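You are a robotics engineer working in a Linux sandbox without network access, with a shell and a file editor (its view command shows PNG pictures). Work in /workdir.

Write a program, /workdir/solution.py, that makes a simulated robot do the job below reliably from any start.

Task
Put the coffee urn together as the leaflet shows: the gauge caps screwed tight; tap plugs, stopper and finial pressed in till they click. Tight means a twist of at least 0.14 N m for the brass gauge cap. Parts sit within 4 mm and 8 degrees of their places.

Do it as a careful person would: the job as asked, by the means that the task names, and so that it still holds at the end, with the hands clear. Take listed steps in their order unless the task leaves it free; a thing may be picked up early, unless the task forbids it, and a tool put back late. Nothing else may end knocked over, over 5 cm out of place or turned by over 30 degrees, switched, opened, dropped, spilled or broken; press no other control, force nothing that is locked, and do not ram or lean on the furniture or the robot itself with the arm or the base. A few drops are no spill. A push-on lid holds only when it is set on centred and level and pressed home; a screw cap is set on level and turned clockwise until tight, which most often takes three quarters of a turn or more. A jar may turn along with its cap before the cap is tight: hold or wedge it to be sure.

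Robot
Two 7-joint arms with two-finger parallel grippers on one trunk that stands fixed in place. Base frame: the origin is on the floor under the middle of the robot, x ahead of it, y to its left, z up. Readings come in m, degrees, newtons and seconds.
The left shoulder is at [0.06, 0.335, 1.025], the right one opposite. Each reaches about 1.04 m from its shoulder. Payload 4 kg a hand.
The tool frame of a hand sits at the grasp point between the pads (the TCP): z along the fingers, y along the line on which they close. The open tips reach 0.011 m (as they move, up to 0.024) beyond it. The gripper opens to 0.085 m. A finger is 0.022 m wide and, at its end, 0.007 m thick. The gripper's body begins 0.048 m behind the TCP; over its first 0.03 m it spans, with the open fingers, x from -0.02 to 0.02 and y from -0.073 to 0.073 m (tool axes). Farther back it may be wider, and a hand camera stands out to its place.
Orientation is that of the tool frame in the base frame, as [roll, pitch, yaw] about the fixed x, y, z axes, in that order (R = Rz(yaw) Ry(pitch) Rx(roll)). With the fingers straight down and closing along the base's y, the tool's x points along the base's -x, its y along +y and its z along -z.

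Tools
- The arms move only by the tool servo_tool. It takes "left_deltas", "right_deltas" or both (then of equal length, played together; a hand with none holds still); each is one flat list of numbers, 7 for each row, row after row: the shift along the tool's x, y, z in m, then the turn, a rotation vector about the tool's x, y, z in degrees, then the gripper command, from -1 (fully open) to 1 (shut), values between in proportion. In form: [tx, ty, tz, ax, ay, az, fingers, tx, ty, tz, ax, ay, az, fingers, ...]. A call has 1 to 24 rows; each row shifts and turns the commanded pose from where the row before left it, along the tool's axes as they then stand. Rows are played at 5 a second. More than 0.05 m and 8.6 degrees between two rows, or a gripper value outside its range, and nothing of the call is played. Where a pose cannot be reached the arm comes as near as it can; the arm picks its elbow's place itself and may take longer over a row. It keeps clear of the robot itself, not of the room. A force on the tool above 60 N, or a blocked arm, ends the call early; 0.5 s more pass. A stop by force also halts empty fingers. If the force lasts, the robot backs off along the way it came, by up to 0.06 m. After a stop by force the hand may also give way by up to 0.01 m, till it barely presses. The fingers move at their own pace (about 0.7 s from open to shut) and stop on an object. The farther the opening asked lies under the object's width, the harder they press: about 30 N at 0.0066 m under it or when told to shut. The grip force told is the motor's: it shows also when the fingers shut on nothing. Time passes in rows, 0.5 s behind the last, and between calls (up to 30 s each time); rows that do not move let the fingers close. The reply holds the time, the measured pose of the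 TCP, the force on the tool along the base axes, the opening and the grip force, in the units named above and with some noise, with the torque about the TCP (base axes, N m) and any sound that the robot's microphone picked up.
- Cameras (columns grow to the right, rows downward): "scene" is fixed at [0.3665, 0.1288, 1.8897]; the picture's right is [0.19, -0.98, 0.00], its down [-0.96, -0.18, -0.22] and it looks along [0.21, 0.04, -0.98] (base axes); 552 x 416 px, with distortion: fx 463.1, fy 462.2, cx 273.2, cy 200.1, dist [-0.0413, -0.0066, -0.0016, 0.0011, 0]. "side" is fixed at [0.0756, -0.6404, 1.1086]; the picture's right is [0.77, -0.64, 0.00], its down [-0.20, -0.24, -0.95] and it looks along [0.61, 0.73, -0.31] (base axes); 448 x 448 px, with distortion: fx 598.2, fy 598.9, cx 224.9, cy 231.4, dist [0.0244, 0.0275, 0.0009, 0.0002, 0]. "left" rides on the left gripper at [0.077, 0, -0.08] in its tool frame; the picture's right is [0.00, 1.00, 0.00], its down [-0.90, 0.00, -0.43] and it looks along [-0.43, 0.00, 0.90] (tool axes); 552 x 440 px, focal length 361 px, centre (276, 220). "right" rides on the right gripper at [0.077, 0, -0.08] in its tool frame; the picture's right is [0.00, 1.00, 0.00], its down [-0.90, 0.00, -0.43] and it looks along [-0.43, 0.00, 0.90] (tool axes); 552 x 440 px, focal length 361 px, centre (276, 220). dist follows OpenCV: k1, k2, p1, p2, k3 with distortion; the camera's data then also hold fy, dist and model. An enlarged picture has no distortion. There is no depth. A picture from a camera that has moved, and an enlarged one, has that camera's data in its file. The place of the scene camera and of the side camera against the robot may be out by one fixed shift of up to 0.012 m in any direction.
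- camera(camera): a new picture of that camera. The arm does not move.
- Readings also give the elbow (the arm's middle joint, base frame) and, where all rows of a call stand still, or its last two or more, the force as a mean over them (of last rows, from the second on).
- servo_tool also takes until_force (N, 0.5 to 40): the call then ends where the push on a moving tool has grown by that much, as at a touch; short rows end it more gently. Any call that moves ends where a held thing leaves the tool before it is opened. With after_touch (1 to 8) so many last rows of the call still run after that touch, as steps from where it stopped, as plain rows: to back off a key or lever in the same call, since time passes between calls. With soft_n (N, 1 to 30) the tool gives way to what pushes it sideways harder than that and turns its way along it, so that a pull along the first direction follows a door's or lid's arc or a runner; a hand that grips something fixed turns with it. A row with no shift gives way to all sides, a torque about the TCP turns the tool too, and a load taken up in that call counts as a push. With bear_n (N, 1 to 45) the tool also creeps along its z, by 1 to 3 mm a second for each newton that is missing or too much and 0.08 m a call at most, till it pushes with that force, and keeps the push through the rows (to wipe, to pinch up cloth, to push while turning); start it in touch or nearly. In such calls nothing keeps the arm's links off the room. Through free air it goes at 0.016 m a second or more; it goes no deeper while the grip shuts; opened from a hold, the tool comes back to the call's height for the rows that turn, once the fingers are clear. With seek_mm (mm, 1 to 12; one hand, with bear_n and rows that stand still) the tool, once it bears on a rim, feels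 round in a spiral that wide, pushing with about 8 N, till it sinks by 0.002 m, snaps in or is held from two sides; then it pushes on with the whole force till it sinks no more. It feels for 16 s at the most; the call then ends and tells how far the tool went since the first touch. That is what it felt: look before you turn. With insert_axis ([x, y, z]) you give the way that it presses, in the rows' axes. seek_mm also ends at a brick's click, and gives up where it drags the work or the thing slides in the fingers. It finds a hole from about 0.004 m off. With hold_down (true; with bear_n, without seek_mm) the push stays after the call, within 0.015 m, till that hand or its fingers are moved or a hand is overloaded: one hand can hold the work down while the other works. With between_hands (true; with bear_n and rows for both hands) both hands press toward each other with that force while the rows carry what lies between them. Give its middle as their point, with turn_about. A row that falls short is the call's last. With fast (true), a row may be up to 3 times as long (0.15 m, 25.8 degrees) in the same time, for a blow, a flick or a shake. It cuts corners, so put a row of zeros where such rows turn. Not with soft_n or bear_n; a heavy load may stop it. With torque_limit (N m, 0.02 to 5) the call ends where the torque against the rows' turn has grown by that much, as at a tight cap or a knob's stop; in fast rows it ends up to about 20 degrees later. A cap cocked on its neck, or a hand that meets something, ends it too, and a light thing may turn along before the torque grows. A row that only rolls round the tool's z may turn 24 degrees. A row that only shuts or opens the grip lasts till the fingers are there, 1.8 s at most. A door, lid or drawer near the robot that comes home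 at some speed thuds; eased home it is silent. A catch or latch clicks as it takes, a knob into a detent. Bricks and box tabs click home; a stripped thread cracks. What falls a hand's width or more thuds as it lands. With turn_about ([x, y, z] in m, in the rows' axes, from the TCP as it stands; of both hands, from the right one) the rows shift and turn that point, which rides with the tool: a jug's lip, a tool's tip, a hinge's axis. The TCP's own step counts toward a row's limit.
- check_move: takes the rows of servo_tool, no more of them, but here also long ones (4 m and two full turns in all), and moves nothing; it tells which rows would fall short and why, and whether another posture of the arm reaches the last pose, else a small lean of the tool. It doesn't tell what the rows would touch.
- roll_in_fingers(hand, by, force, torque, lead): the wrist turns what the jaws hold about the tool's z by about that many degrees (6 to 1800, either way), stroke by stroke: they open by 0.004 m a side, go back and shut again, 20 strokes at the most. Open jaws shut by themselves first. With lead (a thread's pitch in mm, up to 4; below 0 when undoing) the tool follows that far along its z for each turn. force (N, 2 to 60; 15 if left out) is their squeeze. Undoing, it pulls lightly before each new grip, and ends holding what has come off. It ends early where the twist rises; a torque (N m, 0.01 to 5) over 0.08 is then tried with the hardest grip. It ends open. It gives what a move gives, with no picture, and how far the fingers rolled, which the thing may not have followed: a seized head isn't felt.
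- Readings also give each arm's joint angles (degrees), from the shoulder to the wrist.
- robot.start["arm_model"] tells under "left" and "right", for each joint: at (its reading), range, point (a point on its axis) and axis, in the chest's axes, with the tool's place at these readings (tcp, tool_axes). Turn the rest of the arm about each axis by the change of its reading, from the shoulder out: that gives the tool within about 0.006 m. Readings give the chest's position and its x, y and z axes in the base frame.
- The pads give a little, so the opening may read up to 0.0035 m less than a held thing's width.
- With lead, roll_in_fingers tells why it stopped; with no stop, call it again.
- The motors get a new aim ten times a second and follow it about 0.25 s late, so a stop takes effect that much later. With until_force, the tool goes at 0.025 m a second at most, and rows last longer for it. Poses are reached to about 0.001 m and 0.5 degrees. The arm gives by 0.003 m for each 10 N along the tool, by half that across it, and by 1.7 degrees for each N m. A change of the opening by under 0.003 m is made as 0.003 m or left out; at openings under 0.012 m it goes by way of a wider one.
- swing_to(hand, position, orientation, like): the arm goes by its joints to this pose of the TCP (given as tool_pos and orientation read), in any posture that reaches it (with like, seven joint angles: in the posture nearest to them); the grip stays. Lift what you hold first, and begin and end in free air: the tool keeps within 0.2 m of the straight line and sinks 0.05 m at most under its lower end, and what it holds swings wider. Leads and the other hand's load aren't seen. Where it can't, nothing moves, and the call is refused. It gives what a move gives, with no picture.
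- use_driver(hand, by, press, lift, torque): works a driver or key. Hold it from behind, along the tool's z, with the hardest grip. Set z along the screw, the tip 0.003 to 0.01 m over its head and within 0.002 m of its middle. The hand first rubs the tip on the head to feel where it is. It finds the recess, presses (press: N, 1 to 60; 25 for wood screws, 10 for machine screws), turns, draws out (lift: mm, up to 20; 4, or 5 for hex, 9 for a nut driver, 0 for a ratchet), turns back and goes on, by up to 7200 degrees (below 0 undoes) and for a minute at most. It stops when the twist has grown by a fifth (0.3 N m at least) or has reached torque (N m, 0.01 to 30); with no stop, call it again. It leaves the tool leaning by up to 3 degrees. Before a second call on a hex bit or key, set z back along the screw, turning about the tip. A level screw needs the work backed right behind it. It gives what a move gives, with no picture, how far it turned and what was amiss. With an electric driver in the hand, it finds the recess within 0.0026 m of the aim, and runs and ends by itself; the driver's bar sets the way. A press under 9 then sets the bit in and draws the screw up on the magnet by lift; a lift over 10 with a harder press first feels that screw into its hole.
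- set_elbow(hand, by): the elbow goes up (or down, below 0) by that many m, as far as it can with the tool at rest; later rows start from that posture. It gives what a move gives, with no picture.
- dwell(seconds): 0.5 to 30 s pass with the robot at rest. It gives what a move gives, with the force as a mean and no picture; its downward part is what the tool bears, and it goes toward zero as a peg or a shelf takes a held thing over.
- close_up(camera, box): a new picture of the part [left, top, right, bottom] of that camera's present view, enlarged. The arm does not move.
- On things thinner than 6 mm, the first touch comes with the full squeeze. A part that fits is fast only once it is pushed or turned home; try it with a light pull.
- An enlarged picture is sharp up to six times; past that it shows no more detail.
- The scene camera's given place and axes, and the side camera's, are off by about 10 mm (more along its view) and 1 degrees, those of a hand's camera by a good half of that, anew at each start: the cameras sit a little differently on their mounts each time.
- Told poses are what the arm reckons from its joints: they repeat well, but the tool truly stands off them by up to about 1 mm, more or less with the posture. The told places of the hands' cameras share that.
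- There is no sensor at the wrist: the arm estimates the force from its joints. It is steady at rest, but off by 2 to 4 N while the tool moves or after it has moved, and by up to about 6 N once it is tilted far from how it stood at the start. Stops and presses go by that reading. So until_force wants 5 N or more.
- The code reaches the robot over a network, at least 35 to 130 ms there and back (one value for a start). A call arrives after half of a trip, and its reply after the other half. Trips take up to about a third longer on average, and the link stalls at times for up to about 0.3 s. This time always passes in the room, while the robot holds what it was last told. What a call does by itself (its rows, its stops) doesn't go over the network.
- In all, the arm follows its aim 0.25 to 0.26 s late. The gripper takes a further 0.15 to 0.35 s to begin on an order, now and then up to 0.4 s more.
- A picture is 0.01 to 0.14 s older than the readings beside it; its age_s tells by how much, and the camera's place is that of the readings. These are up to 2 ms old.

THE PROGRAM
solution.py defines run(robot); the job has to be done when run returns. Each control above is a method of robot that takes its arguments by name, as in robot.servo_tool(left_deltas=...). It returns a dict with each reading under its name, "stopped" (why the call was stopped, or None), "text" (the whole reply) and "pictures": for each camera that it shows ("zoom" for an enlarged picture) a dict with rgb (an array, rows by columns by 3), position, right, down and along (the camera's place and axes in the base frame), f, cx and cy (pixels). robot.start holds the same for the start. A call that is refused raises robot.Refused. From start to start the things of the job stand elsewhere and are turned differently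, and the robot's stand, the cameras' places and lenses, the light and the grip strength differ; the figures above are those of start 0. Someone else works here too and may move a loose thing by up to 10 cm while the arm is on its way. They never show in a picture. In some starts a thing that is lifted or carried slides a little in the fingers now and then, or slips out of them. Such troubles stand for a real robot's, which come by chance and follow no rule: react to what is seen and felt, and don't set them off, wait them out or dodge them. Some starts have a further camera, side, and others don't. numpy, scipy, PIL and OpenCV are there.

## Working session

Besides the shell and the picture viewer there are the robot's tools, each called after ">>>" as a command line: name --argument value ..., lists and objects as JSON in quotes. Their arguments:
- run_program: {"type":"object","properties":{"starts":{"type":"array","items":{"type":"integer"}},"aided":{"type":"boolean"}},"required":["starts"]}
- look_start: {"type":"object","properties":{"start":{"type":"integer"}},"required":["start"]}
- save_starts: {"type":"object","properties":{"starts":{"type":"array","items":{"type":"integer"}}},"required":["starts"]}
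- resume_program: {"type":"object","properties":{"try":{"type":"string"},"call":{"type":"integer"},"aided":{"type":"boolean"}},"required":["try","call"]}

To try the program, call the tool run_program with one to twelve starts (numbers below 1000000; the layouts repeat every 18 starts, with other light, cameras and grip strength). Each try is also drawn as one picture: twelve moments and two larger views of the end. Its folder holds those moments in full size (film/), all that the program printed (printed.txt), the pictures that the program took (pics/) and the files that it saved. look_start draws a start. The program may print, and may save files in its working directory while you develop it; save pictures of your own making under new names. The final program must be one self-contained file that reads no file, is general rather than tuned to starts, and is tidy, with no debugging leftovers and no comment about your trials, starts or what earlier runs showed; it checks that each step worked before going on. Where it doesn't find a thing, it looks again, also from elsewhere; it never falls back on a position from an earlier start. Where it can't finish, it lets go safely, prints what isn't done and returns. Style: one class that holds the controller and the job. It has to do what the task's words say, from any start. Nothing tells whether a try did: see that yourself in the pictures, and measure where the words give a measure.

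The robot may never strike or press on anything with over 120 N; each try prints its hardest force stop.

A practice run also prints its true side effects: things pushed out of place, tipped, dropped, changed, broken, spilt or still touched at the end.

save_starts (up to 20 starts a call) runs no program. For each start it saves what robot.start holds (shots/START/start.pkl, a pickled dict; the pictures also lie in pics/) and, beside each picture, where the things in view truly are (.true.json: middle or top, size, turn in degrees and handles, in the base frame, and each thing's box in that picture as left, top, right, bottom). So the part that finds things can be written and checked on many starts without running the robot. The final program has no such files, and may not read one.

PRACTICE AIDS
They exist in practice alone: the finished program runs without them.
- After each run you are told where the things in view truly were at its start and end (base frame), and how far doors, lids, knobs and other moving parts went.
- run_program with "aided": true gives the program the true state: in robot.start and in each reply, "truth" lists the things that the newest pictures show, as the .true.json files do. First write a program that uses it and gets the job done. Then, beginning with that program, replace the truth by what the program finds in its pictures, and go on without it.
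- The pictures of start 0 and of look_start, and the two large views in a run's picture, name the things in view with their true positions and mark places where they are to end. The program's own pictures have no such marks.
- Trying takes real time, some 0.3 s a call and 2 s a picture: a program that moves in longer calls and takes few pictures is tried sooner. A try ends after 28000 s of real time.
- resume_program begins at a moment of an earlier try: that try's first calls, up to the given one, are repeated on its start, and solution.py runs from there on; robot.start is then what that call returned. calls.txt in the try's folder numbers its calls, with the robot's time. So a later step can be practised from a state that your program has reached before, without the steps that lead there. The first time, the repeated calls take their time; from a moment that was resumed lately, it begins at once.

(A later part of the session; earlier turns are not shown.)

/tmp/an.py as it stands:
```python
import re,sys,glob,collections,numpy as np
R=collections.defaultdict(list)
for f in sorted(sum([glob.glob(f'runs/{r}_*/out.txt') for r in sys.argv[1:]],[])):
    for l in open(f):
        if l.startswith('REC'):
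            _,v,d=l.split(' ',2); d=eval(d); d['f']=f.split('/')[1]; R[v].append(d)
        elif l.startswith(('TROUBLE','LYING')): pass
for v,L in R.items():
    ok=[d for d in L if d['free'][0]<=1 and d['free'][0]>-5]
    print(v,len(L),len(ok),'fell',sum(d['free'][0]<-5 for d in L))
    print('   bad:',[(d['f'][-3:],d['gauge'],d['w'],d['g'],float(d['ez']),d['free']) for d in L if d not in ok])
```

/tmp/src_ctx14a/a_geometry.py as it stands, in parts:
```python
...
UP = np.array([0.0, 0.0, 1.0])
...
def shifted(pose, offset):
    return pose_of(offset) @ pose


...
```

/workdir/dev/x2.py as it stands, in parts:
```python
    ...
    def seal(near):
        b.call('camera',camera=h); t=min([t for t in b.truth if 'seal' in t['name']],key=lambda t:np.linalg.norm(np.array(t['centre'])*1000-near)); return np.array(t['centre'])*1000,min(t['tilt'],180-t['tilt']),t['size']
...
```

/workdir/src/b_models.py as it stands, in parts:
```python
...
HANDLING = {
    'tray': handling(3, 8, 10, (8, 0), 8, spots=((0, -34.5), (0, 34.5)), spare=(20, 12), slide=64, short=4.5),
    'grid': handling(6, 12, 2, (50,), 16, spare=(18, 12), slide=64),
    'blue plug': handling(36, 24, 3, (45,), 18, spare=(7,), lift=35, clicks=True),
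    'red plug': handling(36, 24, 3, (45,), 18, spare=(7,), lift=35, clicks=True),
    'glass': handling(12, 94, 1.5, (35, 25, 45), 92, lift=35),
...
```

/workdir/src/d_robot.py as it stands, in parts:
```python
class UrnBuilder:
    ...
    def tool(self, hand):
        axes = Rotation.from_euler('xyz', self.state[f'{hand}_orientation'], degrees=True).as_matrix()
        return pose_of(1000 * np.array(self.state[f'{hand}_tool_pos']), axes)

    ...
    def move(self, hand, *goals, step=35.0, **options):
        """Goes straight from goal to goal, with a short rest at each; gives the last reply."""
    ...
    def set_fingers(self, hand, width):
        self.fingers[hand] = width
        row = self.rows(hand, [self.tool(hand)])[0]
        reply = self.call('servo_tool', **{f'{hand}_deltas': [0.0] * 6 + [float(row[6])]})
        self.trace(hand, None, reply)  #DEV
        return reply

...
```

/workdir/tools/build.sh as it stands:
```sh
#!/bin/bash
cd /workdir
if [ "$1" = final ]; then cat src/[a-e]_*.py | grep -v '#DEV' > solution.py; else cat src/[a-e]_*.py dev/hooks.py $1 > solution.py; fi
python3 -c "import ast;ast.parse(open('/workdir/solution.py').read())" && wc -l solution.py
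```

```bash
cd /workdir; cat > /tmp/v3.py <<'E'
EXP_TIME=750; SIGMA=0.0; KEEP=60; AFTER=None
VARIANTS={'fix':dict(open=16.5),'fix2':dict(open=16.5)}
def SLIDE(self,seal,home,v):
    how,hand=HANDLING['seal'],seal.hand
    home=shifted(home,(0.45,0.1,0)); R=self.rec; R['es']=[]
    top=shifted(home,UP*(how.entry+0.5))
    for k in range(4):
        self.move(hand,top,step=2)
        e=(self.tool(hand)-home)[:2,3]; R['es'].append(e.round(1).tolist())
        if np.hypot(*e)<0.25: break
    self.set_fingers(hand,v['open'])
    R['e1']=(self.tool(hand)-home)[:2,3].round(1)
    self.move(hand,shifted(home,UP*0.5),step=1.5,until_force=25)
E
cat /tmp/v3.py dev/seal_exp.py > /tmp/x.py; tools/build.sh /tmp/x.py
```

```text
2085 solution.py
```

>>> run_program --starts '[200,134,122,159]' --aided true

```text
start 200: the program ran to its end; ended at 992 s after 738 calls; force stops 0; side effects: none; picture: runs/081_start200/film.png
truly, at the start (base frame, m): inner coffee pot middle [0.77, 0.292, 0.78], turned -79.0 degrees; brass filter basket middle [0.727, 0.444, 0.75], turned -88.0 degrees; water spreader middle [0.555, 0.441, 0.733], turned -91.0 degrees; domed urn lid middle [0.877, -0.22, 0.765], turned -84.0 degrees; urn drip tray middle [0.545, 0.302, 0.73], turned -88.0 degrees; black drip grid middle [0.646, 0.277, 0.734], turned -91.0 degrees; gauge glass middle [0.637, -0.046, 0.777], turned -85.0 degrees; orange gauge seal middle [0.564, -0.053, 0.724], turned -100.0 degrees; gauge glass middle [0.641, -0.093, 0.777], turned -85.0 degrees; orange gauge seal middle [0.504, -0.082, 0.724], turned -85.0 degrees; brass finial middle [0.714, -0.048, 0.738], turned -71.0 degrees; brass gauge cap middle [0.534, -0.146, 0.734], turned -122.0 degrees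; blue tap plug middle [0.645, -0.143, 0.748], turned -85.0 degrees; brass gauge cap middle [0.518, -0.198, 0.734], turned -104.0 degrees; red tap plug middle [0.65, -0.199, 0.748], turned -85.0 degrees; black filler stopper middle [0.572, -0.203, 0.734], turned -105.0 degrees
truly, at the end (base frame, m): inner coffee pot middle [0.77, 0.292, 0.78], turned -79.0 degrees; brass filter basket middle [0.727, 0.444, 0.75], turned -88.0 degrees; water spreader middle [0.555, 0.441, 0.733], turned -91.0 degrees; domed urn lid middle [0.877, -0.22, 0.765], turned -84.0 degrees; urn drip tray middle [0.545, 0.302, 0.73], turned -88.0 degrees; black drip grid middle [0.646, 0.277, 0.734], turned -91.0 degrees; gauge glass middle [0.624, 0.07, 0.875], turned -59.0 degrees; orange gauge seal middle [0.562, 0.044, 0.733], turned 178.0 degrees; gauge glass middle [0.623, 0.149, 0.875], turned -60.0 degrees; orange gauge seal middle [0.546, 0.013, 0.729], turned -55.0 degrees; brass finial middle [0.714, -0.048, 0.738], turned -71.0 degrees; brass gauge cap middle [0.534, -0.146, 0.734], turned -122.0 degrees; blue tap plug middle [0.645, -0.143, 0.748], turned -85.0 degrees; brass gauge cap middle [0.518, -0.198, 0.734], turned -104.0 degrees; red tap plug middle [0.65, -0.199, 0.748], turned -85.0 degrees; black filler stopper middle [0.572, -0.203, 0.734], turned -105.0 degrees
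REC fix2 {'gauge': 0, 'err': [0.0, 0.0], 'e0': [0.2, -0.0], 'es': [[-0.5, 0.2], [0.4, -0.3], [-0.8, -0.1], [0.5, 1.0]], 'e1': [0.5, 1.0], 'ez': np.float64(0.6), 'w': 18.5, 'g': 5.2, 'held': (1, 6), 'f
REC fix {'gauge': 1, 'err': [0.0, 0.0], 'e0': [0.5, -0.1], 'es': [[0.1, -0.2]], 'e1': [-0.0, -0.0], 'ez': np.float64(1.0), 'w': 18.5, 'g': 4.2, 'held': (1, 5), 'free': (0, 0), 'end': (0, 0)}
REC fix2 {'gauge': 1, 'err': [0.0, 0.0], 'e0': [-0.1, 1.0], 'es': [[0.3, -0.8], [-0.4, -0.0], [-0.4, -0.2], [0.8, 0.8]], 'e1': [0.8, 0.8], 'ez': np.float64(1.1), 'w': 17.9, 'g': 4.4, 'held': (1, 0), '
REC fix {'gauge': 0, 'err': [0.0, 0.0], 'e0': [0.3, 0.3], 'es': [[-0.1, 0.2]], 'e1': [-0.1, 0.2], 'ez': np.float64(1.8), 'w': 17.9, 'g': 4.3, 'held': (0, 0), 'free': (0, 0), 'end': (0, 0)}
REC fix2 {'gauge': 0, 'err': [0.0, 0.0], 'e0': [-0.3, 0.1], 'es': [[0.6, 0.3], [-0.6, -0.7], [-0.3, 0.2], [1.0, -0.1]], 'e1': [0.9, -0.1], 'ez': np.float64(2.5), 'w': 18.5, 'g': 4.6, 'held': (0, 0), '
REC fix {'gauge': 1, 'err': [0.0, 0.0], 'e0': [-0.5, 0.6], 'es': [[-0.6, 0.6], [1.1, -0.5], [-0.6, -0.5], [0.4, 0.4]], 'e1': [-0.1, 0.5], 'ez': np.float64(1.5), 'w': 17.9, 'g': 3.9, 'held': (1, 1), 'f
REC fix2 {'gauge': 1, 'err': [0.0, 0.0], 'e0': [0.6, 0.5], 'es': [[0.2, 0.2]], 'e1': [0.1, 0.3], 'ez': np.float64(1.2), 'w': 17.9, 'g': 6.3, 'held': (1, 2), 'free': (0, 0), 'end': (0, 0)}
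REC fix {'gauge': 0, 'err': [0.0, 0.0], 'e0': [0.3, 0.1], 'es': [[-0.1, -0.2]], 'e1': [0.0, -0.1], 'ez': np.float64(0.3), 'w': 17.9, 'g': 2.5, 'held': (10, 24), 'free': (8, 29), 'end': (8, 29)}
REC fix2 {'gauge': 0, 'err': [0.0, 0.0], 'e0': [0.2, 0.4], 'es': [[0.5, -0.0], [-0.6, 0.2], [0.3, -0.0], [0.5, -0.1]], 'e1': [0.4, -0.1], 'ez': np.float64(1.8), 'w': 17.9, 'g': 3.8, 'held': (0, 0), 'f
REC fix {'gauge': 1, 'err': [0.0, 0.0], 'e0': [-0.5, 0.9], 'es': [[0.7, -0.6], [-0.6, -0.0], [-0.1, 0.7], [-0.6, -0.2]], 'e1': [-0.6, -0.2], 'ez': np.float64(0.2), 'w': 16.8, 'g': 0.1, 'held': (-186, 
The coffee urn is put together.
spent {'servo_tool': (497, 384), 'swing_to': (5, 7), 'check_move': (76, 12), 'camera': (122, 49), 'close_up': (19, 9), 'dwell': (19, 5)} 554 cpu 66

start 134: the program ran to its end; ended at 1391 s after 1042 calls; force stops 0; side effects: none; picture: runs/081_start134/film.png
truly, at the start (base frame, m): inner coffee pot middle [0.823, 0.293, 0.78], turned -86.0 degrees; brass filter basket middle [0.755, 0.476, 0.75], turned -88.0 degrees; water spreader middle [0.562, 0.452, 0.733], turned -114.0 degrees; domed urn lid middle [0.835, -0.16, 0.765], turned -78.0 degrees; urn drip tray middle [0.546, 0.305, 0.73], turned -85.0 degrees; black drip grid middle [0.693, 0.281, 0.734], turned -101.0 degrees; gauge glass middle [0.626, -0.119, 0.777], turned -87.0 degrees; orange gauge seal middle [0.51, -0.063, 0.724], turned -103.0 degrees; gauge glass middle [0.629, -0.166, 0.777], turned -87.0 degrees; orange gauge seal middle [0.596, -0.05, 0.724], turned -78.0 degrees; brass finial middle [0.726, -0.046, 0.738], turned -88.0 degrees; brass gauge cap middle [0.673, -0.045, 0.734], turned -116.0 degrees; blue tap plug middle [0.631,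 -0.216, 0.748], turned -87.0 degrees; brass gauge cap middle [0.534, -0.138, 0.734], turned -62.0 degrees; red tap plug middle [0.635, -0.272, 0.748], turned -87.0 degrees; black filler stopper middle [0.519, -0.238, 0.734], turned -110.0 degrees
truly, at the end (base frame, m): inner coffee pot middle [0.823, 0.293, 0.78], turned -86.0 degrees; brass filter basket middle [0.755, 0.476, 0.75], turned -88.0 degrees; water spreader middle [0.562, 0.452, 0.733], turned -114.0 degrees; domed urn lid middle [0.835, -0.16, 0.765], turned -78.0 degrees; urn drip tray middle [0.546, 0.305, 0.73], turned -85.0 degrees; black drip grid middle [0.693, 0.281, 0.734], turned -101.0 degrees; gauge glass middle [0.623, 0.07, 0.875], turned -82.0 degrees; orange gauge seal middle [0.64, 0.073, 0.91], turned -64.0 degrees; gauge glass middle [0.622, 0.15, 0.875], turned -58.0 degrees; orange gauge seal middle [0.623, 0.15, 0.929], turned -56.0 degrees; brass finial middle [0.726, -0.046, 0.738], turned -88.0 degrees; brass gauge cap middle [0.673, -0.045, 0.734], turned -116.0 degrees; blue tap plug middle [0.632, -0.216, 0.748], turned -87.0 degrees; brass gauge cap middle [0.534, -0.138, 0.734], turned -62.0 degrees; red tap plug middle [0.635, -0.272, 0.748], turned -87.0 degrees; black filler stopper middle [0.519, -0.238, 0.734], turned -110.0 degrees
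REC fix {'gauge': 0, 'err': [0.0, 0.0], 'e0': [0.2, 0.3], 'es': [[-0.2, 0.2]], 'e1': [-0.2, 0.2], 'ez': np.float64(1.2), 'w': 16.6, 'g': 1.2, 'held': (11, 9), 'free': (0, 0), 'end': (0, 0)}
REC fix2 {'gauge': 0, 'err': [0.0, 0.0], 'e0': [0.6, -0.1], 'es': [[-0.2, 0.1], [-0.0, -0.1]], 'e1': [0.3, 0.8], 'ez': np.float64(1.0), 'w': 17.3, 'g': 1.2, 'held': (10, 23), 'free': (9, 32), 'end': (
REC fix {'gauge': 1, 'err': [0.0, 0.0], 'e0': [0.3, 0.1], 'es': [[0.2, -0.5], [-0.8, 0.7], [0.2, -0.4], [0.0, -0.4]], 'e1': [0.1, -0.4], 'ez': np.float64(0.4), 'w': 18.2, 'g': 5.9, 'held': (10, 1), 'f
REC fix2 {'gauge': 1, 'err': [0.0, 0.0], 'e0': [-0.2, -0.8], 'es': [[-0.0, 0.2]], 'e1': [-0.0, 0.2], 'ez': np.float64(0.6), 'w': 18.9, 'g': 9.1, 'held': (4, 0), 'free': (0, 0), 'end': (0, 0)}
REC fix {'gauge': 0, 'err': [0.0, 0.0], 'e0': [-0.5, 0.7], 'es': [[0.2, 0.1], [-0.2, -0.7], [0.0, 0.4], [0.2, 0.1]], 'e1': [0.2, 0.1], 'ez': np.float64(0.4), 'w': 17.9, 'g': 8.1, 'held': (7, 1), 'free
TROUBLE the fingers did not get round the seal
REC fix {'gauge': 1, 'err': [0.0, 0.0], 'e0': [0.1, 0.4], 'es': [[0.3, -0.2], [0.2, -0.1], [0.1, -0.2]], 'e1': [-1.0, 0.1], 'ez': np.float64(-0.0), 'w': 19.2, 'g': 13.7, 'held': (10, 10), 'free': (0, 
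TROUBLE the fingers did not get round the seal
REC fix {'gauge': 0, 'err': [0.0, 0.0], 'e0': [-0.3, 0.5], 'es': [[-0.0, 0.1]], 'e1': [0.2, 0.1], 'ez': np.float64(1.2), 'w': 18.2, 'g': 9.5, 'held': (3, 3), 'free': (0, 0), 'end': (0, 0)}
Traceback (most recent call last):
KeyboardInterrupt: time cap
spent {'servo_tool': (718, 535), 'swing_to': (3, 3), 'check_move': (105, 17), 'camera': (170, 69), 'close_up': (19, 9), 'dwell': (27, 7)} 750 cpu 86

start 122: the program ran to its end; ended at 1363 s after 1031 calls; force stops 0; side effects: none; picture: runs/081_start122/film.png
truly, at the start (base frame, m): inner coffee pot middle [0.762, 0.295, 0.78], turned -90.0 degrees; brass filter basket middle [0.752, 0.499, 0.75], turned -68.0 degrees; water spreader middle [0.549, 0.443, 0.733], turned -76.0 degrees; domed urn lid middle [0.891, -0.103, 0.765], turned -94.0 degrees; urn drip tray middle [0.542, 0.287, 0.73], turned -83.0 degrees; black drip grid middle [0.637, 0.289, 0.734], turned -90.0 degrees; gauge glass middle [0.643, -0.128, 0.777], turned -89.0 degrees; orange gauge seal middle [0.527, -0.039, 0.724], turned -84.0 degrees; gauge glass middle [0.644, -0.175, 0.777], turned -89.0 degrees; orange gauge seal middle [0.621, -0.056, 0.724], turned -87.0 degrees; brass finial middle [0.722, -0.106, 0.738], turned -95.0 degrees; brass gauge cap middle [0.587, -0.164, 0.734], turned -102.0 degrees; blue tap plug middle [0.644, -0.225, 0.748], turned -89.0 degrees; brass gauge cap middle [0.563, -0.223, 0.734], turned -106.0 degrees; red tap plug middle [0.645, -0.281, 0.748], turned -89.0 degrees; black filler stopper middle [0.525, -0.293, 0.734], turned -124.0 degrees
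truly, at the end (base frame, m): inner coffee pot middle [0.762, 0.295, 0.78], turned -90.0 degrees; brass filter basket middle [0.752, 0.499, 0.75], turned -68.0 degrees; water spreader middle [0.549, 0.443, 0.733], turned -76.0 degrees; domed urn lid middle [0.891, -0.103, 0.765], turned -94.0 degrees; urn drip tray middle [0.542, 0.287, 0.73], turned -83.0 degrees; black drip grid middle [0.637, 0.289, 0.734], turned -90.0 degrees; gauge glass middle [0.623, 0.07, 0.875], turned -74.0 degrees; orange gauge seal middle [0.585, 0.144, 0.733], turned 149.0 degrees; gauge glass middle [0.623, 0.15, 0.875], turned -61.0 degrees; orange gauge seal middle [0.56, -0.048, 0.724], turned -84.0 degrees; brass finial middle [0.722, -0.106, 0.738], turned -95.0 degrees; brass gauge cap middle [0.587, -0.164, 0.734], turned -102.0 degrees; blue tap plug middle [0.644, -0.225, 0.748], turned -89.0 degrees; brass gauge cap middle [0.563, -0.223, 0.734], turned -106.0 degrees; red tap plug middle [0.645, -0.281, 0.748], turned -89.0 degrees; black filler stopper middle [0.525, -0.293, 0.734], turned -124.0 degrees
REC fix {'gauge': 0, 'err': [0.0, 0.0], 'e0': [0.2, -0.3], 'es': [[0.4, 0.4], [-0.6, -0.2], [-0.6, -0.3], [1.2, 0.3]], 'e1': [1.0, 0.3], 'ez': np.float64(6.2), 'w': 18.3, 'g': 6.6, 'held': (7, 52), 'f
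TROUBLE the seal has slipped out of the fingers
REC fix2 {'gauge': 0, 'err': [0.0, 0.0], 'e0': [-0.1, 0.1], 'es': [[0.3, -0.4], [-0.2, 0.4], [0.0, 0.2]], 'e1': [-0.3, 0.2], 'ez': np.float64(2.8), 'w': 18.0, 'g': 8.2, 'held': (1, 1), 'free': (0, 0),
REC fix {'gauge': 1, 'err': [0.0, 0.0], 'e0': [-0.5, -0.4], 'es': [[0.4, 0.0], [-0.4, 0.5], [0.7, -0.9], [-0.2, 0.5]], 'e1': [-0.2, 0.5], 'ez': np.float64(3.6), 'w': 18.0, 'g': 8.8, 'held': (1, 0), 'f
REC fix2 {'gauge': 1, 'err': [0.0, 0.0], 'e0': [0.0, -0.7], 'es': [[0.1, 0.3], [-0.3, 0.0], [-0.3, 0.1], [0.9, -0.3]], 'e1': [0.8, -0.4], 'ez': np.float64(1.0), 'w': 18.3, 'g': 6.2, 'held': (2, 2), 'f
REC fix {'gauge': 0, 'err': [0.0, 0.0], 'e0': [-0.1, 0.2], 'es': [[-0.3, 0.1], [1.0, 0.1], [-0.3, 0.2], [0.2, -0.7]], 'e1': [0.1, -0.7], 'ez': np.float64(0.5), 'w': 18.3, 'g': 7.7, 'held': (1, 5), 'fr
REC fix2 {'gauge': 0, 'err': [0.0, 0.0], 'e0': [-0.5, -0.1], 'es': [[0.6, 0.1], [-0.6, -0.9], [-0.1, 0.9], [0.4, -0.7]], 'e1': [0.3, -0.7], 'ez': np.float64(-0.1), 'w': 18.3, 'g': 7.4, 'held': (2, 4),
REC fix {'gauge': 1, 'err': [0.0, 0.0], 'e0': [0.4, -0.1], 'es': [[-0.0, -0.3], [-0.0, -0.3], [0.1, -0.4], [-0.4, 0.6]], 'e1': [-0.3, 0.6], 'ez': np.float64(0.1), 'w': 18.0, 'g': 6.0, 'held': (3, 6), 
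REC fix2 {'gauge': 1, 'err': [0.0, 0.0], 'e0': [-0.1, -0.3], 'es': [[0.9, 0.3], [-0.2, 0.4], [-0.1, -0.7], [0.1, 0.3]], 'e1': [0.1, 0.3], 'ez': np.float64(1.9), 'w': 18.3, 'g': 5.8, 'held': (1, 5), 'f
Traceback (most recent call last):
KeyboardInterrupt: time cap
spent {'servo_tool': (714, 539), 'swing_to': (3, 3), 'check_move': (102, 17), 'camera': (165, 67), 'close_up': (20, 9), 'dwell': (27, 8)} 750 cpu 83

start 159: the program ran to its end; ended at 1373 s after 973 calls; force stops 0; side effects: none; picture: runs/081_start159/film.png
truly, at the start (base frame, m): inner coffee pot middle [0.762, 0.296, 0.78], turned -89.0 degrees; brass filter basket middle [0.718, 0.487, 0.75], turned -88.0 degrees; water spreader middle [0.587, 0.495, 0.733], turned -108.0 degrees; domed urn lid middle [0.851, -0.157, 0.765], turned -94.0 degrees; urn drip tray middle [0.534, 0.289, 0.73], turned -89.0 degrees; black drip grid middle [0.631, 0.282, 0.734], turned -95.0 degrees; gauge glass middle [0.652, -0.136, 0.777], turned -91.0 degrees; orange gauge seal middle [0.559, -0.052, 0.724], turned -97.0 degrees; gauge glass middle [0.652, -0.183, 0.777], turned -91.0 degrees; orange gauge seal middle [0.508, -0.052, 0.724], turned -81.0 degrees; brass finial middle [0.726, -0.089, 0.738], turned -55.0 degrees; brass gauge cap middle [0.608, -0.061, 0.734], turned -73.0 degrees; blue tap plug middle [0.651, -0.233, 0.748], turned -91.0 degrees; brass gauge cap middle [0.589, -0.175, 0.734], turned -110.0 degrees; red tap plug middle [0.65, -0.289, 0.748], turned -91.0 degrees; black filler stopper middle [0.521, -0.273, 0.734], turned -113.0 degrees
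truly, at the end (base frame, m): inner coffee pot middle [0.762, 0.296, 0.78], turned -89.0 degrees; brass filter basket middle [0.718, 0.487, 0.75], turned -88.0 degrees; water spreader middle [0.587, 0.495, 0.733], turned -108.0 degrees; domed urn lid middle [0.851, -0.157, 0.765], turned -94.0 degrees; urn drip tray middle [0.534, 0.289, 0.73], turned -89.0 degrees; black drip grid middle [0.631, 0.282, 0.734], turned -95.0 degrees; gauge glass middle [0.623, 0.07, 0.875], turned -79.0 degrees; orange gauge seal middle [0.623, 0.149, 0.919], turned -120.0 degrees; gauge glass middle [0.623, 0.15, 0.875], turned -59.0 degrees; orange gauge seal middle [0.578, -0.253, 0.724], turned 15.0 degrees; brass finial middle [0.726, -0.089, 0.738], turned -55.0 degrees; brass gauge cap middle [0.608, -0.061, 0.734], turned -73.0 degrees; blue tap plug middle [0.651, -0.233, 0.748], turned -91.0 degrees; brass gauge cap middle [0.589, -0.175, 0.734], turned -110.0 degrees; red tap plug middle [0.65, -0.289, 0.748], turned -91.0 degrees; black filler stopper middle [0.521, -0.273, 0.734], turned -113.0 degrees
REC fix {'gauge': 0, 'err': [0.0, 0.0], 'e0': [0.1, -0.0], 'es': [[0.7, -0.3], [-0.1, 1.0], [-0.3, -0.2], [-0.2, -0.2]], 'e1': [-0.4, -0.2], 'ez': np.float64(2.6), 'w': 17.9, 'g': 4.2, 'held': (0, 0),
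REC fix2 {'gauge': 0, 'err': [0.0, 0.0], 'e0': [-0.3, 0.1], 'es': [[0.5, -0.2], [-0.9, 0.3], [0.2, -0.5], [0.2, -0.5]], 'e1': [0.3, 0.4], 'ez': np.float64(0.6), 'w': 18.9, 'g': 6.2, 'held': (3, 1), 'f
REC fix {'gauge': 1, 'err': [0.0, 0.0], 'e0': [0.6, 0.8], 'es': [[0.2, -0.5], [-0.6, -0.1], [0.3, -0.3], [-0.5, -0.2]], 'e1': [-0.4, 0.8], 'ez': np.float64(1.9), 'w': 17.9, 'g': 5.1, 'held': (0, 0), '
REC fix2 {'gauge': 1, 'err': [0.0, 0.0], 'e0': [-0.1, -0.0], 'es': [[0.5, 0.1], [0.4, 0.1], [-0.8, 0.2], [0.1, -0.4]], 'e1': [-0.3, -0.2], 'ez': np.float64(0.3), 'w': 18.9, 'g': 6.6, 'held': (4, 1), '
REC fix {'gauge': 0, 'err': [0.0, 0.0], 'e0': [-0.0, -0.3], 'es': [[-0.2, 0.4], [0.8, -0.2], [-0.7, -0.2], [-0.1, 0.3]], 'e1': [0.1, 0.1], 'ez': np.float64(2.1), 'w': 17.9, 'g': 4.0, 'held': (0, 0), '
TROUBLE the right hand did not get where it should: stopped in row 14 (right hand): the held thing left the tool; the commanded pose is now the measured one
REC fix {'gauge': 1, 'err': [0.0, 0.0], 'e0': [-0.0, -0.2], 'es': [[0.1, 0.6], [-0.1, -0.7], [0.0, 0.4], [0.1, 0.4]], 'e1': [0.2, -0.2], 'ez': np.float64(1.1), 'w': 17.9, 'g': 4.3, 'held': (8, 4), 'fr
REC fix2 {'gauge': 1, 'err': [0.0, 0.0], 'e0': [-0.0, -0.1], 'es': [[-0.1, 0.2]], 'e1': [0.0, 0.2], 'ez': np.float64(-0.4), 'w': 17.9, 'g': 4.4, 'held': (1, 2), 'free': (0, 0), 'end': (0, 0)}
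REC fix {'gauge': 0, 'err': [0.0, 0.0], 'e0': [0.6, 0.1], 'es': [[-0.1, 0.2], [-0.0, 0.1]], 'e1': [-0.0, 0.1], 'ez': np.float64(2.1), 'w': 18.2, 'g': 5.1, 'held': (7, 16), 'free': (7, 16), 'end': (7, 
Traceback (most recent call last):
KeyboardInterrupt: time cap
spent {'servo_tool': (673, 535), 'swing_to': (5, 5), 'check_move': (98, 21), 'camera': (156, 67), 'close_up': (17, 8), 'dwell': (24, 7)} 750 cpu 83
```

```bash
cd /workdir; python3 /tmp/an.py 081; grep -h ^REC runs/081_*/out.txt | sed -e "s/'err.*'e1'/e1/" -e 's/np.float64//' | cut -c5-150 | grep -v "'held': ([0-4], [0-9])"
```

```text
fix 52 42 fell 1
   bad: [('122', 1, 16.8, 2.0, 0.8, (8, 20)), ('122', 0, 18.3, 6.6, 6.2, (8, 52)), ('134', 0, 18.9, 12.9, 2.1, (4, 7)), ('134', 0, 17.6, 1.6, 10.0, (8, 23)), ('159', 1, 18.2, 4.7, 1.7, (7, 11)), ('159', 0, 17.9, 5.7, 3.6, (8, 49)), ('159', 0, 18.2, 5.1, 2.1, (7, 16)), ('200', 0, 18.5, 4.0, 1.7, (8, 28)), ('200', 0, 17.9, 2.5, 0.3, (8, 29)), ('200', 1, 16.8, 0.1, 0.2, (-186, 37))]
fix2 45 40 fell 1
   bad: [('122', 1, 16.5, 1.5, 0.8, (7, 17)), ('134', 1, 17.9, 8.1, 1.2, (7, 11)), ('134', 0, 17.3, 1.2, 1.0, (9, 32)), ('200', 0, 17.9, 3.8, 2.4, (8, 24)), ('200', 0, 16.8, 0.0, -0.1, (-186, 36))]
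fix2 {'gauge': 1, e1: [0.3, 0.1], 'ez': (0.8), 'w': 16.5, 'g': 1.5, 'held': (11, 10), 'free': (7, 17), 'end': (7, 17)}
fix {'gauge': 1, e1: [-0.3, 0.9], 'ez': (0.8), 'w': 16.8, 'g': 2.0, 'held': (11, 10), 'free': (8, 20), 'end': (8, 20)}
fix2 {'gauge': 1, e1: [-0.4, 0.2], 'ez': (-0.1), 'w': 18.0, 'g': 4.7, 'held': (10, 4), 'free': (0, 0), 'end': (0, 0)}
fix {'gauge': 0, e1: [1.0, 0.3], 'ez': (6.2), 'w': 18.3, 'g': 6.6, 'held': (7, 52), 'free': (8, 52), 'end': (8, 52)}
fix {'gauge': 0, e1: [-0.6, -0.8], 'ez': (1.5), 'w': 17.9, 'g': 5.7, 'held': (5, 2), 'free': (0, 0), 'end': (0, 0)}
fix {'gauge': 1, e1: [0.2, 0.1], 'ez': (0.1), 'w': 18.2, 'g': 8.9, 'held': (5, 2), 'free': (0, 0), 'end': (0, 0)}
fix2 {'gauge': 1, e1: [0.3, 0.1], 'ez': (0.3), 'w': 18.9, 'g': 9.3, 'held': (7, 3), 'free': (0, 0), 'end': (0, 0)}
fix {'gauge': 1, e1: [0.3, -0.6], 'ez': (0.5), 'w': 16.6, 'g': 1.6, 'held': (11, 4), 'free': (0, 0), 'end': (0, 0)}
fix {'gauge': 1, e1: [0.2, -0.2], 'ez': (0.4), 'w': 17.9, 'g': 5.4, 'held': (9, 1), 'free': (0, 0), 'end': (0, 0)}
fix2 {'gauge': 1, e1: [0.0, 0.1], 'ez': (1.3), 'w': 18.9, 'g': 12.2, 'held': (6, 2), 'free': (0, 0), 'end': (0, 0)}
fix2 {'gauge': 0, e1: [-0.1, 0.0], 'ez': (0.9), 'w': 17.9, 'g': 8.2, 'held': (5, 2), 'free': (0, 0), 'end': (0, 0)}
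fix {'gauge': 1, e1: [0.0, 0.1], 'ez': (0.9), 'w': 18.9, 'g': 8.3, 'held': (9, 3), 'free': (0, 0), 'end': (0, 0)}
fix2 {'gauge': 1, e1: [0.6, -0.3], 'ez': (1.2), 'w': 17.9, 'g': 8.1, 'held': (7, 11), 'free': (7, 11), 'end': (7, 11)}
fix {'gauge': 0, e1: [0.3, -0.4], 'ez': (10.0), 'w': 17.6, 'g': 1.6, 'held': (8, 24), 'free': (8, 23), 'end': (8, 23)}
fix2 {'gauge': 1, e1: [0.3, 0.2], 'ez': (0.7), 'w': 17.9, 'g': 7.9, 'held': (7, 2), 'free': (0, 0), 'end': (0, 0)}
fix {'gauge': 0, e1: [-0.2, 0.2], 'ez': (1.2), 'w': 16.6, 'g': 1.2, 'held': (11, 9), 'free': (0, 0), 'end': (0, 0)}
fix2 {'gauge': 0, e1: [0.3, 0.8], 'ez': (1.0), 'w': 17.3, 'g': 1.2, 'held': (10, 23), 'free': (9, 32), 'end': (9, 32)}
fix {'gauge': 1, e1: [0.1, -0.4], 'ez': (0.4), 'w': 18.2, 'g': 5.9, 'held': (10, 1), 'free': (0, 0), 'end': (0, 0)}
fix {'gauge': 0, e1: [0.2, 0.1], 'ez': (0.4), 'w': 17.9, 'g': 8.1, 'held': (7, 1), 'free': (0, 0), 'end': (0, 0)}
fix {'gauge': 1, e1: [-1.0, 0.1], 'ez': (-0.0), 'w': 19.2, 'g': 13.7, 'held': (10, 10), 'free': (0, 0), 'end': (0, 0)}
fix {'gauge': 1, e1: [-0.6, 0.8], 'ez': (1.7), 'w': 18.2, 'g': 4.7, 'held': (11, 2), 'free': (7, 11), 'end': (7, 11)}
fix {'gauge': 0, e1: [-0.0, 0.8], 'ez': (3.6), 'w': 17.9, 'g': 5.7, 'held': (8, 49), 'free': (8, 49), 'end': (8, 49)}
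fix {'gauge': 1, e1: [0.2, -0.2], 'ez': (1.1), 'w': 17.9, 'g': 4.3, 'held': (8, 4), 'free': (0, 0), 'end': (0, 0)}
fix {'gauge': 0, e1: [-0.0, 0.1], 'ez': (2.1), 'w': 18.2, 'g': 5.1, 'held': (7, 16), 'free': (7, 16), 'end': (7, 16)}
fix {'gauge': 0, e1: [0.3, -0.1], 'ez': (1.7), 'w': 18.5, 'g': 4.0, 'held': (8, 28), 'free': (8, 28), 'end': (8, 28)}
fix2 {'gauge': 0, e1: [-0.2, -0.6], 'ez': (2.4), 'w': 17.9, 'g': 3.8, 'held': (8, 24), 'free': (8, 24), 'end': (8, 24)}
fix2 {'gauge': 0, e1: [-0.7, 0.1], 'ez': (-0.1), 'w': 16.8, 'g': 0.0, 'held': (-186, 36), 'free': (-186, 36), 'end': (-186, 36)}
fix {'gauge': 0, e1: [0.0, -0.1], 'ez': (0.3), 'w': 17.9, 'g': 2.5, 'held': (10, 24), 'free': (8, 29), 'end': (8, 29)}
fix {'gauge': 1, e1: [-0.6, -0.2], 'ez': (0.2), 'w': 16.8, 'g': 0.1, 'held': (-186, 37), 'free': (-186, 37), 'end': (-186, 37)}
```

```bash
cd /workdir; sed -n 1,69p src/b_models.py; sed -n 136,290p src/b_models.py
```

```text
EDGE_CONTRAST = 0.035
EDGE_NOISE = 0.5

# Ranges of log(red / green), log(green / blue) and log(brightness), all against the table's white.
COLOURS = {
    'brass': ((0.08, 0.36), (0.35, 9), (-1.6, 9)), 'wood': ((0.08, 0.36), (0.2, 1.0), (-1.2, 9)),
    'orange': ((0.36, 1.0), (0.5, 9), (-1.4, 9)), 'red': ((0.85, 9), (-0.5, 1.0), (-1.4, 9)),
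    'blue': ((-9, -0.1), (-9, -0.3), (-1.4, 9)), 'black': ((-9, 9), (-9, 9), (-9, -1.2)),
    'grey': ((-0.12, 0.12), (-0.2, 0.12), (-3, 9)), 'greenish': ((-0.4, -0.025), (-0.1, 0.4), (-1.4, 9)),
    'green': ((-0.4, -0.06), (-0.1, 0.4), (-1.4, 9))}


def tip_of(width):
    """How far the finger tips reach beyond the TCP at this opening."""
    return 24.3 - 57.15 + np.sqrt(57.15 ** 2 - (width / 2 - 6.2) ** 2)


def finger_edges(width, inset):
    """Points along the fingers' edges, so far on their lighter side: in the light strips and past the pads' tips."""
    points = [(10.5, y, z) for y in (1.8 + inset, 7.1 - inset) for z in range(-35, -14, 4)]
    points += [(10.5, y, inset - 37.25) for y in (3, 4, 5, 6)] + [(x, 0, inset - 0.45) for x in range(-6, 7, 2)]
    return np.array([(x, side * (width / 2 + y), tip_of(width) + z) for x, y, z in points for side in (-1, 1)])


def gripper_shape(width):
    """The fingers with their links, and the whole hand with its camera and wrist, in the tool frame."""
    tip, half = tip_of(width), width / 2
    finger = [(-10.8, 10.8, half, half + 7, tip - 37.5, tip), (-9, 9, half, half + 13, tip - 37.5, tip - 6),
              (-14, 14, half + 8, half + 20, tip - 42, tip - 28), (-14, 14, half + 3, half + 31, tip - 58, tip - 40),
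              (-19, 19, 0, 62 + 0.13 * width, -100, -62), (-19, 19, half + 3, 48 + 0.25 * width, -66, tip - 56)]
    fingers = finger + [(x0, x1, -y1, -y0, z0, z1) for x0, x1, y0, y1, z0, z1 in finger]
    body = [(-20, 20, -38, 38, -100, -48), (-55, 38, -38, 38, -145, -83), (38, 99, -24, 24, -125, -83),
            (-46, 80, -46, 46, -180, -140), (-48, 48, -48, 48, -350, -180)]
    edges = [((10.5, y, -37), (10.5, y, -7)) for y in (1.8, 7.1)] + [((-6, 0, -0.45), (6, 0, -0.45))]
    edges += [((10.5, 2, z), (10.5, 6.5, z)) for z in (-37.25, -2.55)]
    lines = [[(x, side * (half + y), tip + z) for x, y, z in edge] for edge in edges for side in (-1, 1)]
    return shape(lines=lines, boxes=fingers), shape(boxes=fingers + body)


GAUGES = [(-94, 40), (-94, -40)]
TAPS = [(-150, 40), (-150, -40)]
FILLER = (0, -99)

URN = shape(
    rings=[(198, 76.4), (198, 73.2), (196.5, 71.55), (190, 57.8), (187.7, 55.7)]
    + [(*ring, *at) for at in GAUGES for ring in ((195, 9.6), (195, 7.9), (193.6, 6.6), (116, 10.6), (116, 8.65))]
    + [(*ring, *at) for at in TAPS for ring in ((108, 12.2), (108, 7.65), (106.6, 6.56))]
    + [(*ring, *FILLER) for ring in ((186, 15), (186, 12.27), (184.6, 11.15))],
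    lines=[((-190, -70, 0), (-190, 70, 0))] + [((-188, y, z), (-110, y, z)) for y in (-76.6, 76.6) for z in (0, 12)],
    tubes=[(0, 190, 75, 58), (190, 198, 76.4, 73.2), (151, 186, 15, 12.3, *FILLER)]
    + [(*tube, *at) for at in GAUGES for tube in ((183, 195, 9.6, 7.9), (167, 183, 11.6, 6.7), (92, 116, 10.6, 8.7))]
    + [(*tube, *at) for at in TAPS for tube in ((80, 108, 12.2, 7.7), (67, 80, 5, 0))],
    boxes=[(-190, -60, -76.6, 76.6, 0, 4), (-190, -109, 71.5, 76.6, 0, 12), (-190, -109, -76.6, -71.5, 0, 12),
           (-113, -109, -76.6, 76.6, 0, 12), (-140, -60, 34, 46, 88, 100), (-140, -60, -46, -34, 88, 100)])


def plug_shape(colour):
    return lathe([(0, 6), (18, 6), (18, 8.5), (22, 8.5)], hull=rounded(5.2, 17.6, 22.7, 41.6, 1.9),
                 boxes=[(-4.6, 4.6, -17, 17, 23.3, 41.2)], colour=colour,
                 spots=[(x, y, z) for y in (-12, -4, 4, 12) for x, z in ((0, 42), (-5.2, 33), (5.2, 33))])


SHAPES = {
    'urn': URN,
    'rack': shape(lines=block(22.5, 100, 0, 25), boxes=[(-22.5, 22.5, -100, 100, 0, 25)], colour='wood',
                  spots=[(x, y, 25) for x in (-15, 15) for y in range(-90, 91, 20)]),
    'tray': shape(lines=block(70, 36, 0, 20) + frame(-67, 67, -33, 33, 20) + frame(-67, 67, -33, 33, 3),
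    'stopper': handling(29.6, 13.5, 3, (30, 40, 20), 12, clicks=True),
    'pot': handling(5, 105, 6, (30, 40, 20), 104, spots=((0, 52.2), (0, -52.2)), spare=(17,)),
    'basket': handling(3.5, 50, 4, (30, 40, 20), 45, spots=((0, 45.5), (0, -45.5)), spare=(17,)),
    'spreader': handling(18, 9, 5, (20, 30), 23),
    'lid': handling(24.6, 64, 2, (35, 45, 25), 38),
    'finial': handling(24.5, 10, 2, (35, 45, 25, 55), 11, clicks=True),
}

# Where a small part may be held just to move it: the height, the width there, and the turn of the line of closing.
ACROSS, SIDEWAYS, ENDWAYS = (0, 0, 0), (0, 0, 90), (90, 0, 0)
PLUG_HOLDS = [(23, 36, ACROSS), (34, 11.2, SIDEWAYS), (6, 12, ACROSS), (21, 42, ENDWAYS)]
PASSING_HOLDS = {
    'blue plug': PLUG_HOLDS, 'red plug': PLUG_HOLDS, 'glass': [(height, 12, ACROSS) for height in (52, 78, 26)],
    'seal': [(4.5, 18.7, ACROSS), (4.5, 9, ENDWAYS)], 'cap': [(14, 27.6, ACROSS), (14, 28, ENDWAYS)],
    'stopper': [(18, 29.6, ACROSS), (14, 28, ENDWAYS)], 'finial': [(19, 24.5, ACROSS), (18.5, 37, ENDWAYS)]}

# The leaflet's steps in their order: the part, what it goes on, and its seat there.
LEAFLET = [
    ('tray', 'urn', upright(-150, 0, 4, -90)), ('grid', 'tray', upright(0, 0, 4, 90)),
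    ('blue plug', 'urn', upright(*TAPS[0], 90)), ('red plug', 'urn', upright(*TAPS[1], 90)),
    *((kind, 'urn', upright(*at, z)) for kind, z in (('glass', 103), ('seal', 195), ('cap', 190)) for at in GAUGES),
    ('stopper', 'urn', upright(*FILLER, 174)), ('pot', 'urn', upright(z=90)), ('basket', 'urn', upright(z=165)),
    ('spreader', 'urn', upright(z=203)), ('lid', 'urn', upright(z=190)), ('finial', 'lid', upright(z=80)),
]
GRIP_SLACK = 2.2
TRIES_ASIDE = [(0, 0, 0), (0, 0, 0), (-2, 0, 0), (2, 0, 0), (0, 2, 0), (0, -2, 0)]
CAP_TRAVEL = 4
CAP_LEAST_TURN = 500
CAP_PITCH = 1.5
CAP_TORQUE = 0.28

TABLE = SimpleNamespace(x=(490, 960), y=(-350, 680), z=720)
LEAFLET_STAND = shape(boxes=[(0, 10, -225, 225, 0, 290)]), pose_of((865, 510, TABLE.z), turned((0, 34, 0)))
MIDDLE = 110
SHOULDERS = {'left': np.array([60, 335, 1025]), 'right': np.array([60, -335, 1025])}
SIDES = {'left': 1, 'right': -1}
EASY_POSTURE = [0, 20, 0, 100, 0, 50, 0]
FREE_HEIGHT = 1120

# Viewpoints over a hand's half of the table: x, distance from the middle, height, heading and tilt.
VIEWPOINTS = [(600, 275, 490, 0, 30), (620, 0, 500, 0, 30), (760, 260, 460, 0, 25), (660, 400, 440, -60, 40),
              (520, 250, 440, 0, 25), (780, 60, 480, -10, 32)]

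# The loose things in the order of the search, and the likeness from which each is taken as found.
SURE = {'grid': 0.6, 'basket': 0.5, 'pot': 0.42, 'lid': 0.38, 'spreader': 0.42, 'tray': 0.38, 'rack': 0.38,
        'blue plug': 0.33, 'red plug': 0.33, 'glass': 0.17, 'stopper': 0.45, 'cap': 0.4, 'finial': 0.5, 'seal': 0.45}
SURE_FALLEN = {**dict.fromkeys(SURE, 0.3), 'glass': 0.17, 'seal': 0.42}
SURE_SEATED = 0.22
RIVALS = {'cap': [('finial', -0.15)], 'finial': [('cap', 0.15)]}


@functools.lru_cache(maxsize=None)
def hand_skin(width):
    return skin(gripper_shape(width)[1], 6)


@functools.lru_cache(maxsize=None)
def skin_of(kind):
    return skin(SHAPES[kind], 5)


@functools.lru_cache(maxsize=None)
def middle_of(kind):
    return UP * skin_of(kind)[:, 2].max() / 2


@functools.lru_cache(maxsize=None)
def radius_of(kind):
    return np.linalg.norm(skin_of(kind) - middle_of(kind), axis=1).max()


def search_step(kind):
    """The step (mm) of a first search for a part that may lie in any way."""
    return 2.8 if kind == 'glass' else np.clip(radius_of(kind) / 9, 2.2, 4.5)


def orientations(kind):
    """Rotations that cover the ways in which a part may lie, near enough to one another for a first search."""
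    apart = np.degrees(2.4 * search_step(kind) / radius_of(kind))
    most, tilt = (30, 15) if kind in FLAT else (90 if kind in REVERSIBLE else 180, apart)
    for lean in np.linspace(0, most, int(np.ceil(most / tilt)) + 1):
        for heading in np.linspace(0, 2 * np.pi, 1 + int(360 * np.sin(np.radians(lean)) / tilt), endpoint=False):
            for spin in np.arange(0, 180, apart) if kind in OBLONG else [0]:
                yield turned((lean * np.cos(heading), lean * np.sin(heading), 0)) @ turned(UP * spin)


@functools.lru_cache(maxsize=None)
def rests(kind):
    """The leans and poses in which a part rests on a level floor, with its middle over the origin."""
    found = []
    for lean, spin in itertools.product((0, *LEANS.get(kind, ())), (0, 180)):
        rotation = turned((0, lean, 0)) @ turned(UP * spin)
        position = -rotation[0] @ middle_of(kind), 0, -(skin_of(kind) @ rotation[2]).min()
        found.append((lean, pose_of(position, rotation)))
    return found


def swing_of(kind, pose):
    """The turn about the vertical (degrees) that moves a part's ends by a millimetre; zero if no turn shows."""
    if kind not in OBLONG and abs(pose[2, 2]) > 0.95:
        return 0.0
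    return np.degrees(1 / np.hypot(*pose[:2, :3] @ (skin_of(kind) - middle_of(kind)).T).max())


def flipped(kind, pose):
    return nudged(pose, (0, 0, 0, 0, 180, 0), middle_of(kind))


def spins(kind, pose):
    """The poses in which a part looks the same as in this one."""
    poses = [pose]
    if kind in REVERSIBLE and lean_of(pose) > 45:
        poses.append(flipped(kind, pose))
    return [pose @ upright(yaw=yaw) for pose in poses for yaw in range(0, 360, 180 if kind in OBLONG else 15)]


def passing_holds(kind):
    """Holds just for moving a small part: cost, the tool's axes, the spot, the width there and how much it may differ.

    A round part may also be held askew, where it turns in the closing fingers.
    """
    for rank, (height, width, turn) in enumerate(PASSING_HOLDS[kind]):
        for tilt in range(-180, 180, 15) if turn != ENDWAYS or kind in OBLONG else (90,):
            yield 6 * rank, turned(turn) @ hand_axes(0, tilt), UP * height, width, GRIP_SLACK
    for skew, tilt in itertools.product((-66, -45, -22, 22, 45, 66), (90, 65, 115)):
        axes, middle = turned((skew, 0, 0)) @ hand_axes(0, tilt), middle_of(kind)
        span = (skin_of(kind) - middle) @ axes[:, 1]
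        if kind not in RACK_FEET:
            yield 25, axes, middle + axes[:, 1] * (span.min() + span.max()) / 2, np.ptp(span), 14


def grips(kind, final):
    """Ways to hold a part, with the tool's pose in the part's frame; only the final ones can put it in its seat."""
    how = HANDLING[kind]

    def grip(cost, axes, spot, on_pad, width=how.width, slack=GRIP_SLACK):
        pose = pose_of(spot - axes @ np.add(on_pad, UP * tip_of(width)), axes)
        return SimpleNamespace(cost=cost, pose=pose, width=width, slack=np.inf if how.squeeze else slack,
                               squeeze=how.squeeze if width == how.width else 0)

    for rank, tilt in enumerate(how.tilts):
        for x, y in how.spots:
            yield grip(1.5 * rank, hand_axes(0, tilt), (x - how.back, y, how.low), (-11, 0, 0))
    for cost, depth in () if kind in WIDE else ((40, 7), (43, 4.3), (46, 1.5)):
        for tilt in (90, 75) if final else ():
            yield grip(cost + (90 - tilt) / 5, hand_axes(0, tilt), UP * (how.low + 11), -UP * depth)
        for (extra, axes, spot, *size), edge in () if final else itertools.product(passing_holds(kind), (0, -7, 7)):
            lean = min((lean for lean, rest in rests(kind) if downward(rest[:3, :3] @ axes)), default=np.inf)
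            yield grip(cost + extra + lean / 2 + abs(edge), axes, spot, (edge, 0, -depth), *size)
```

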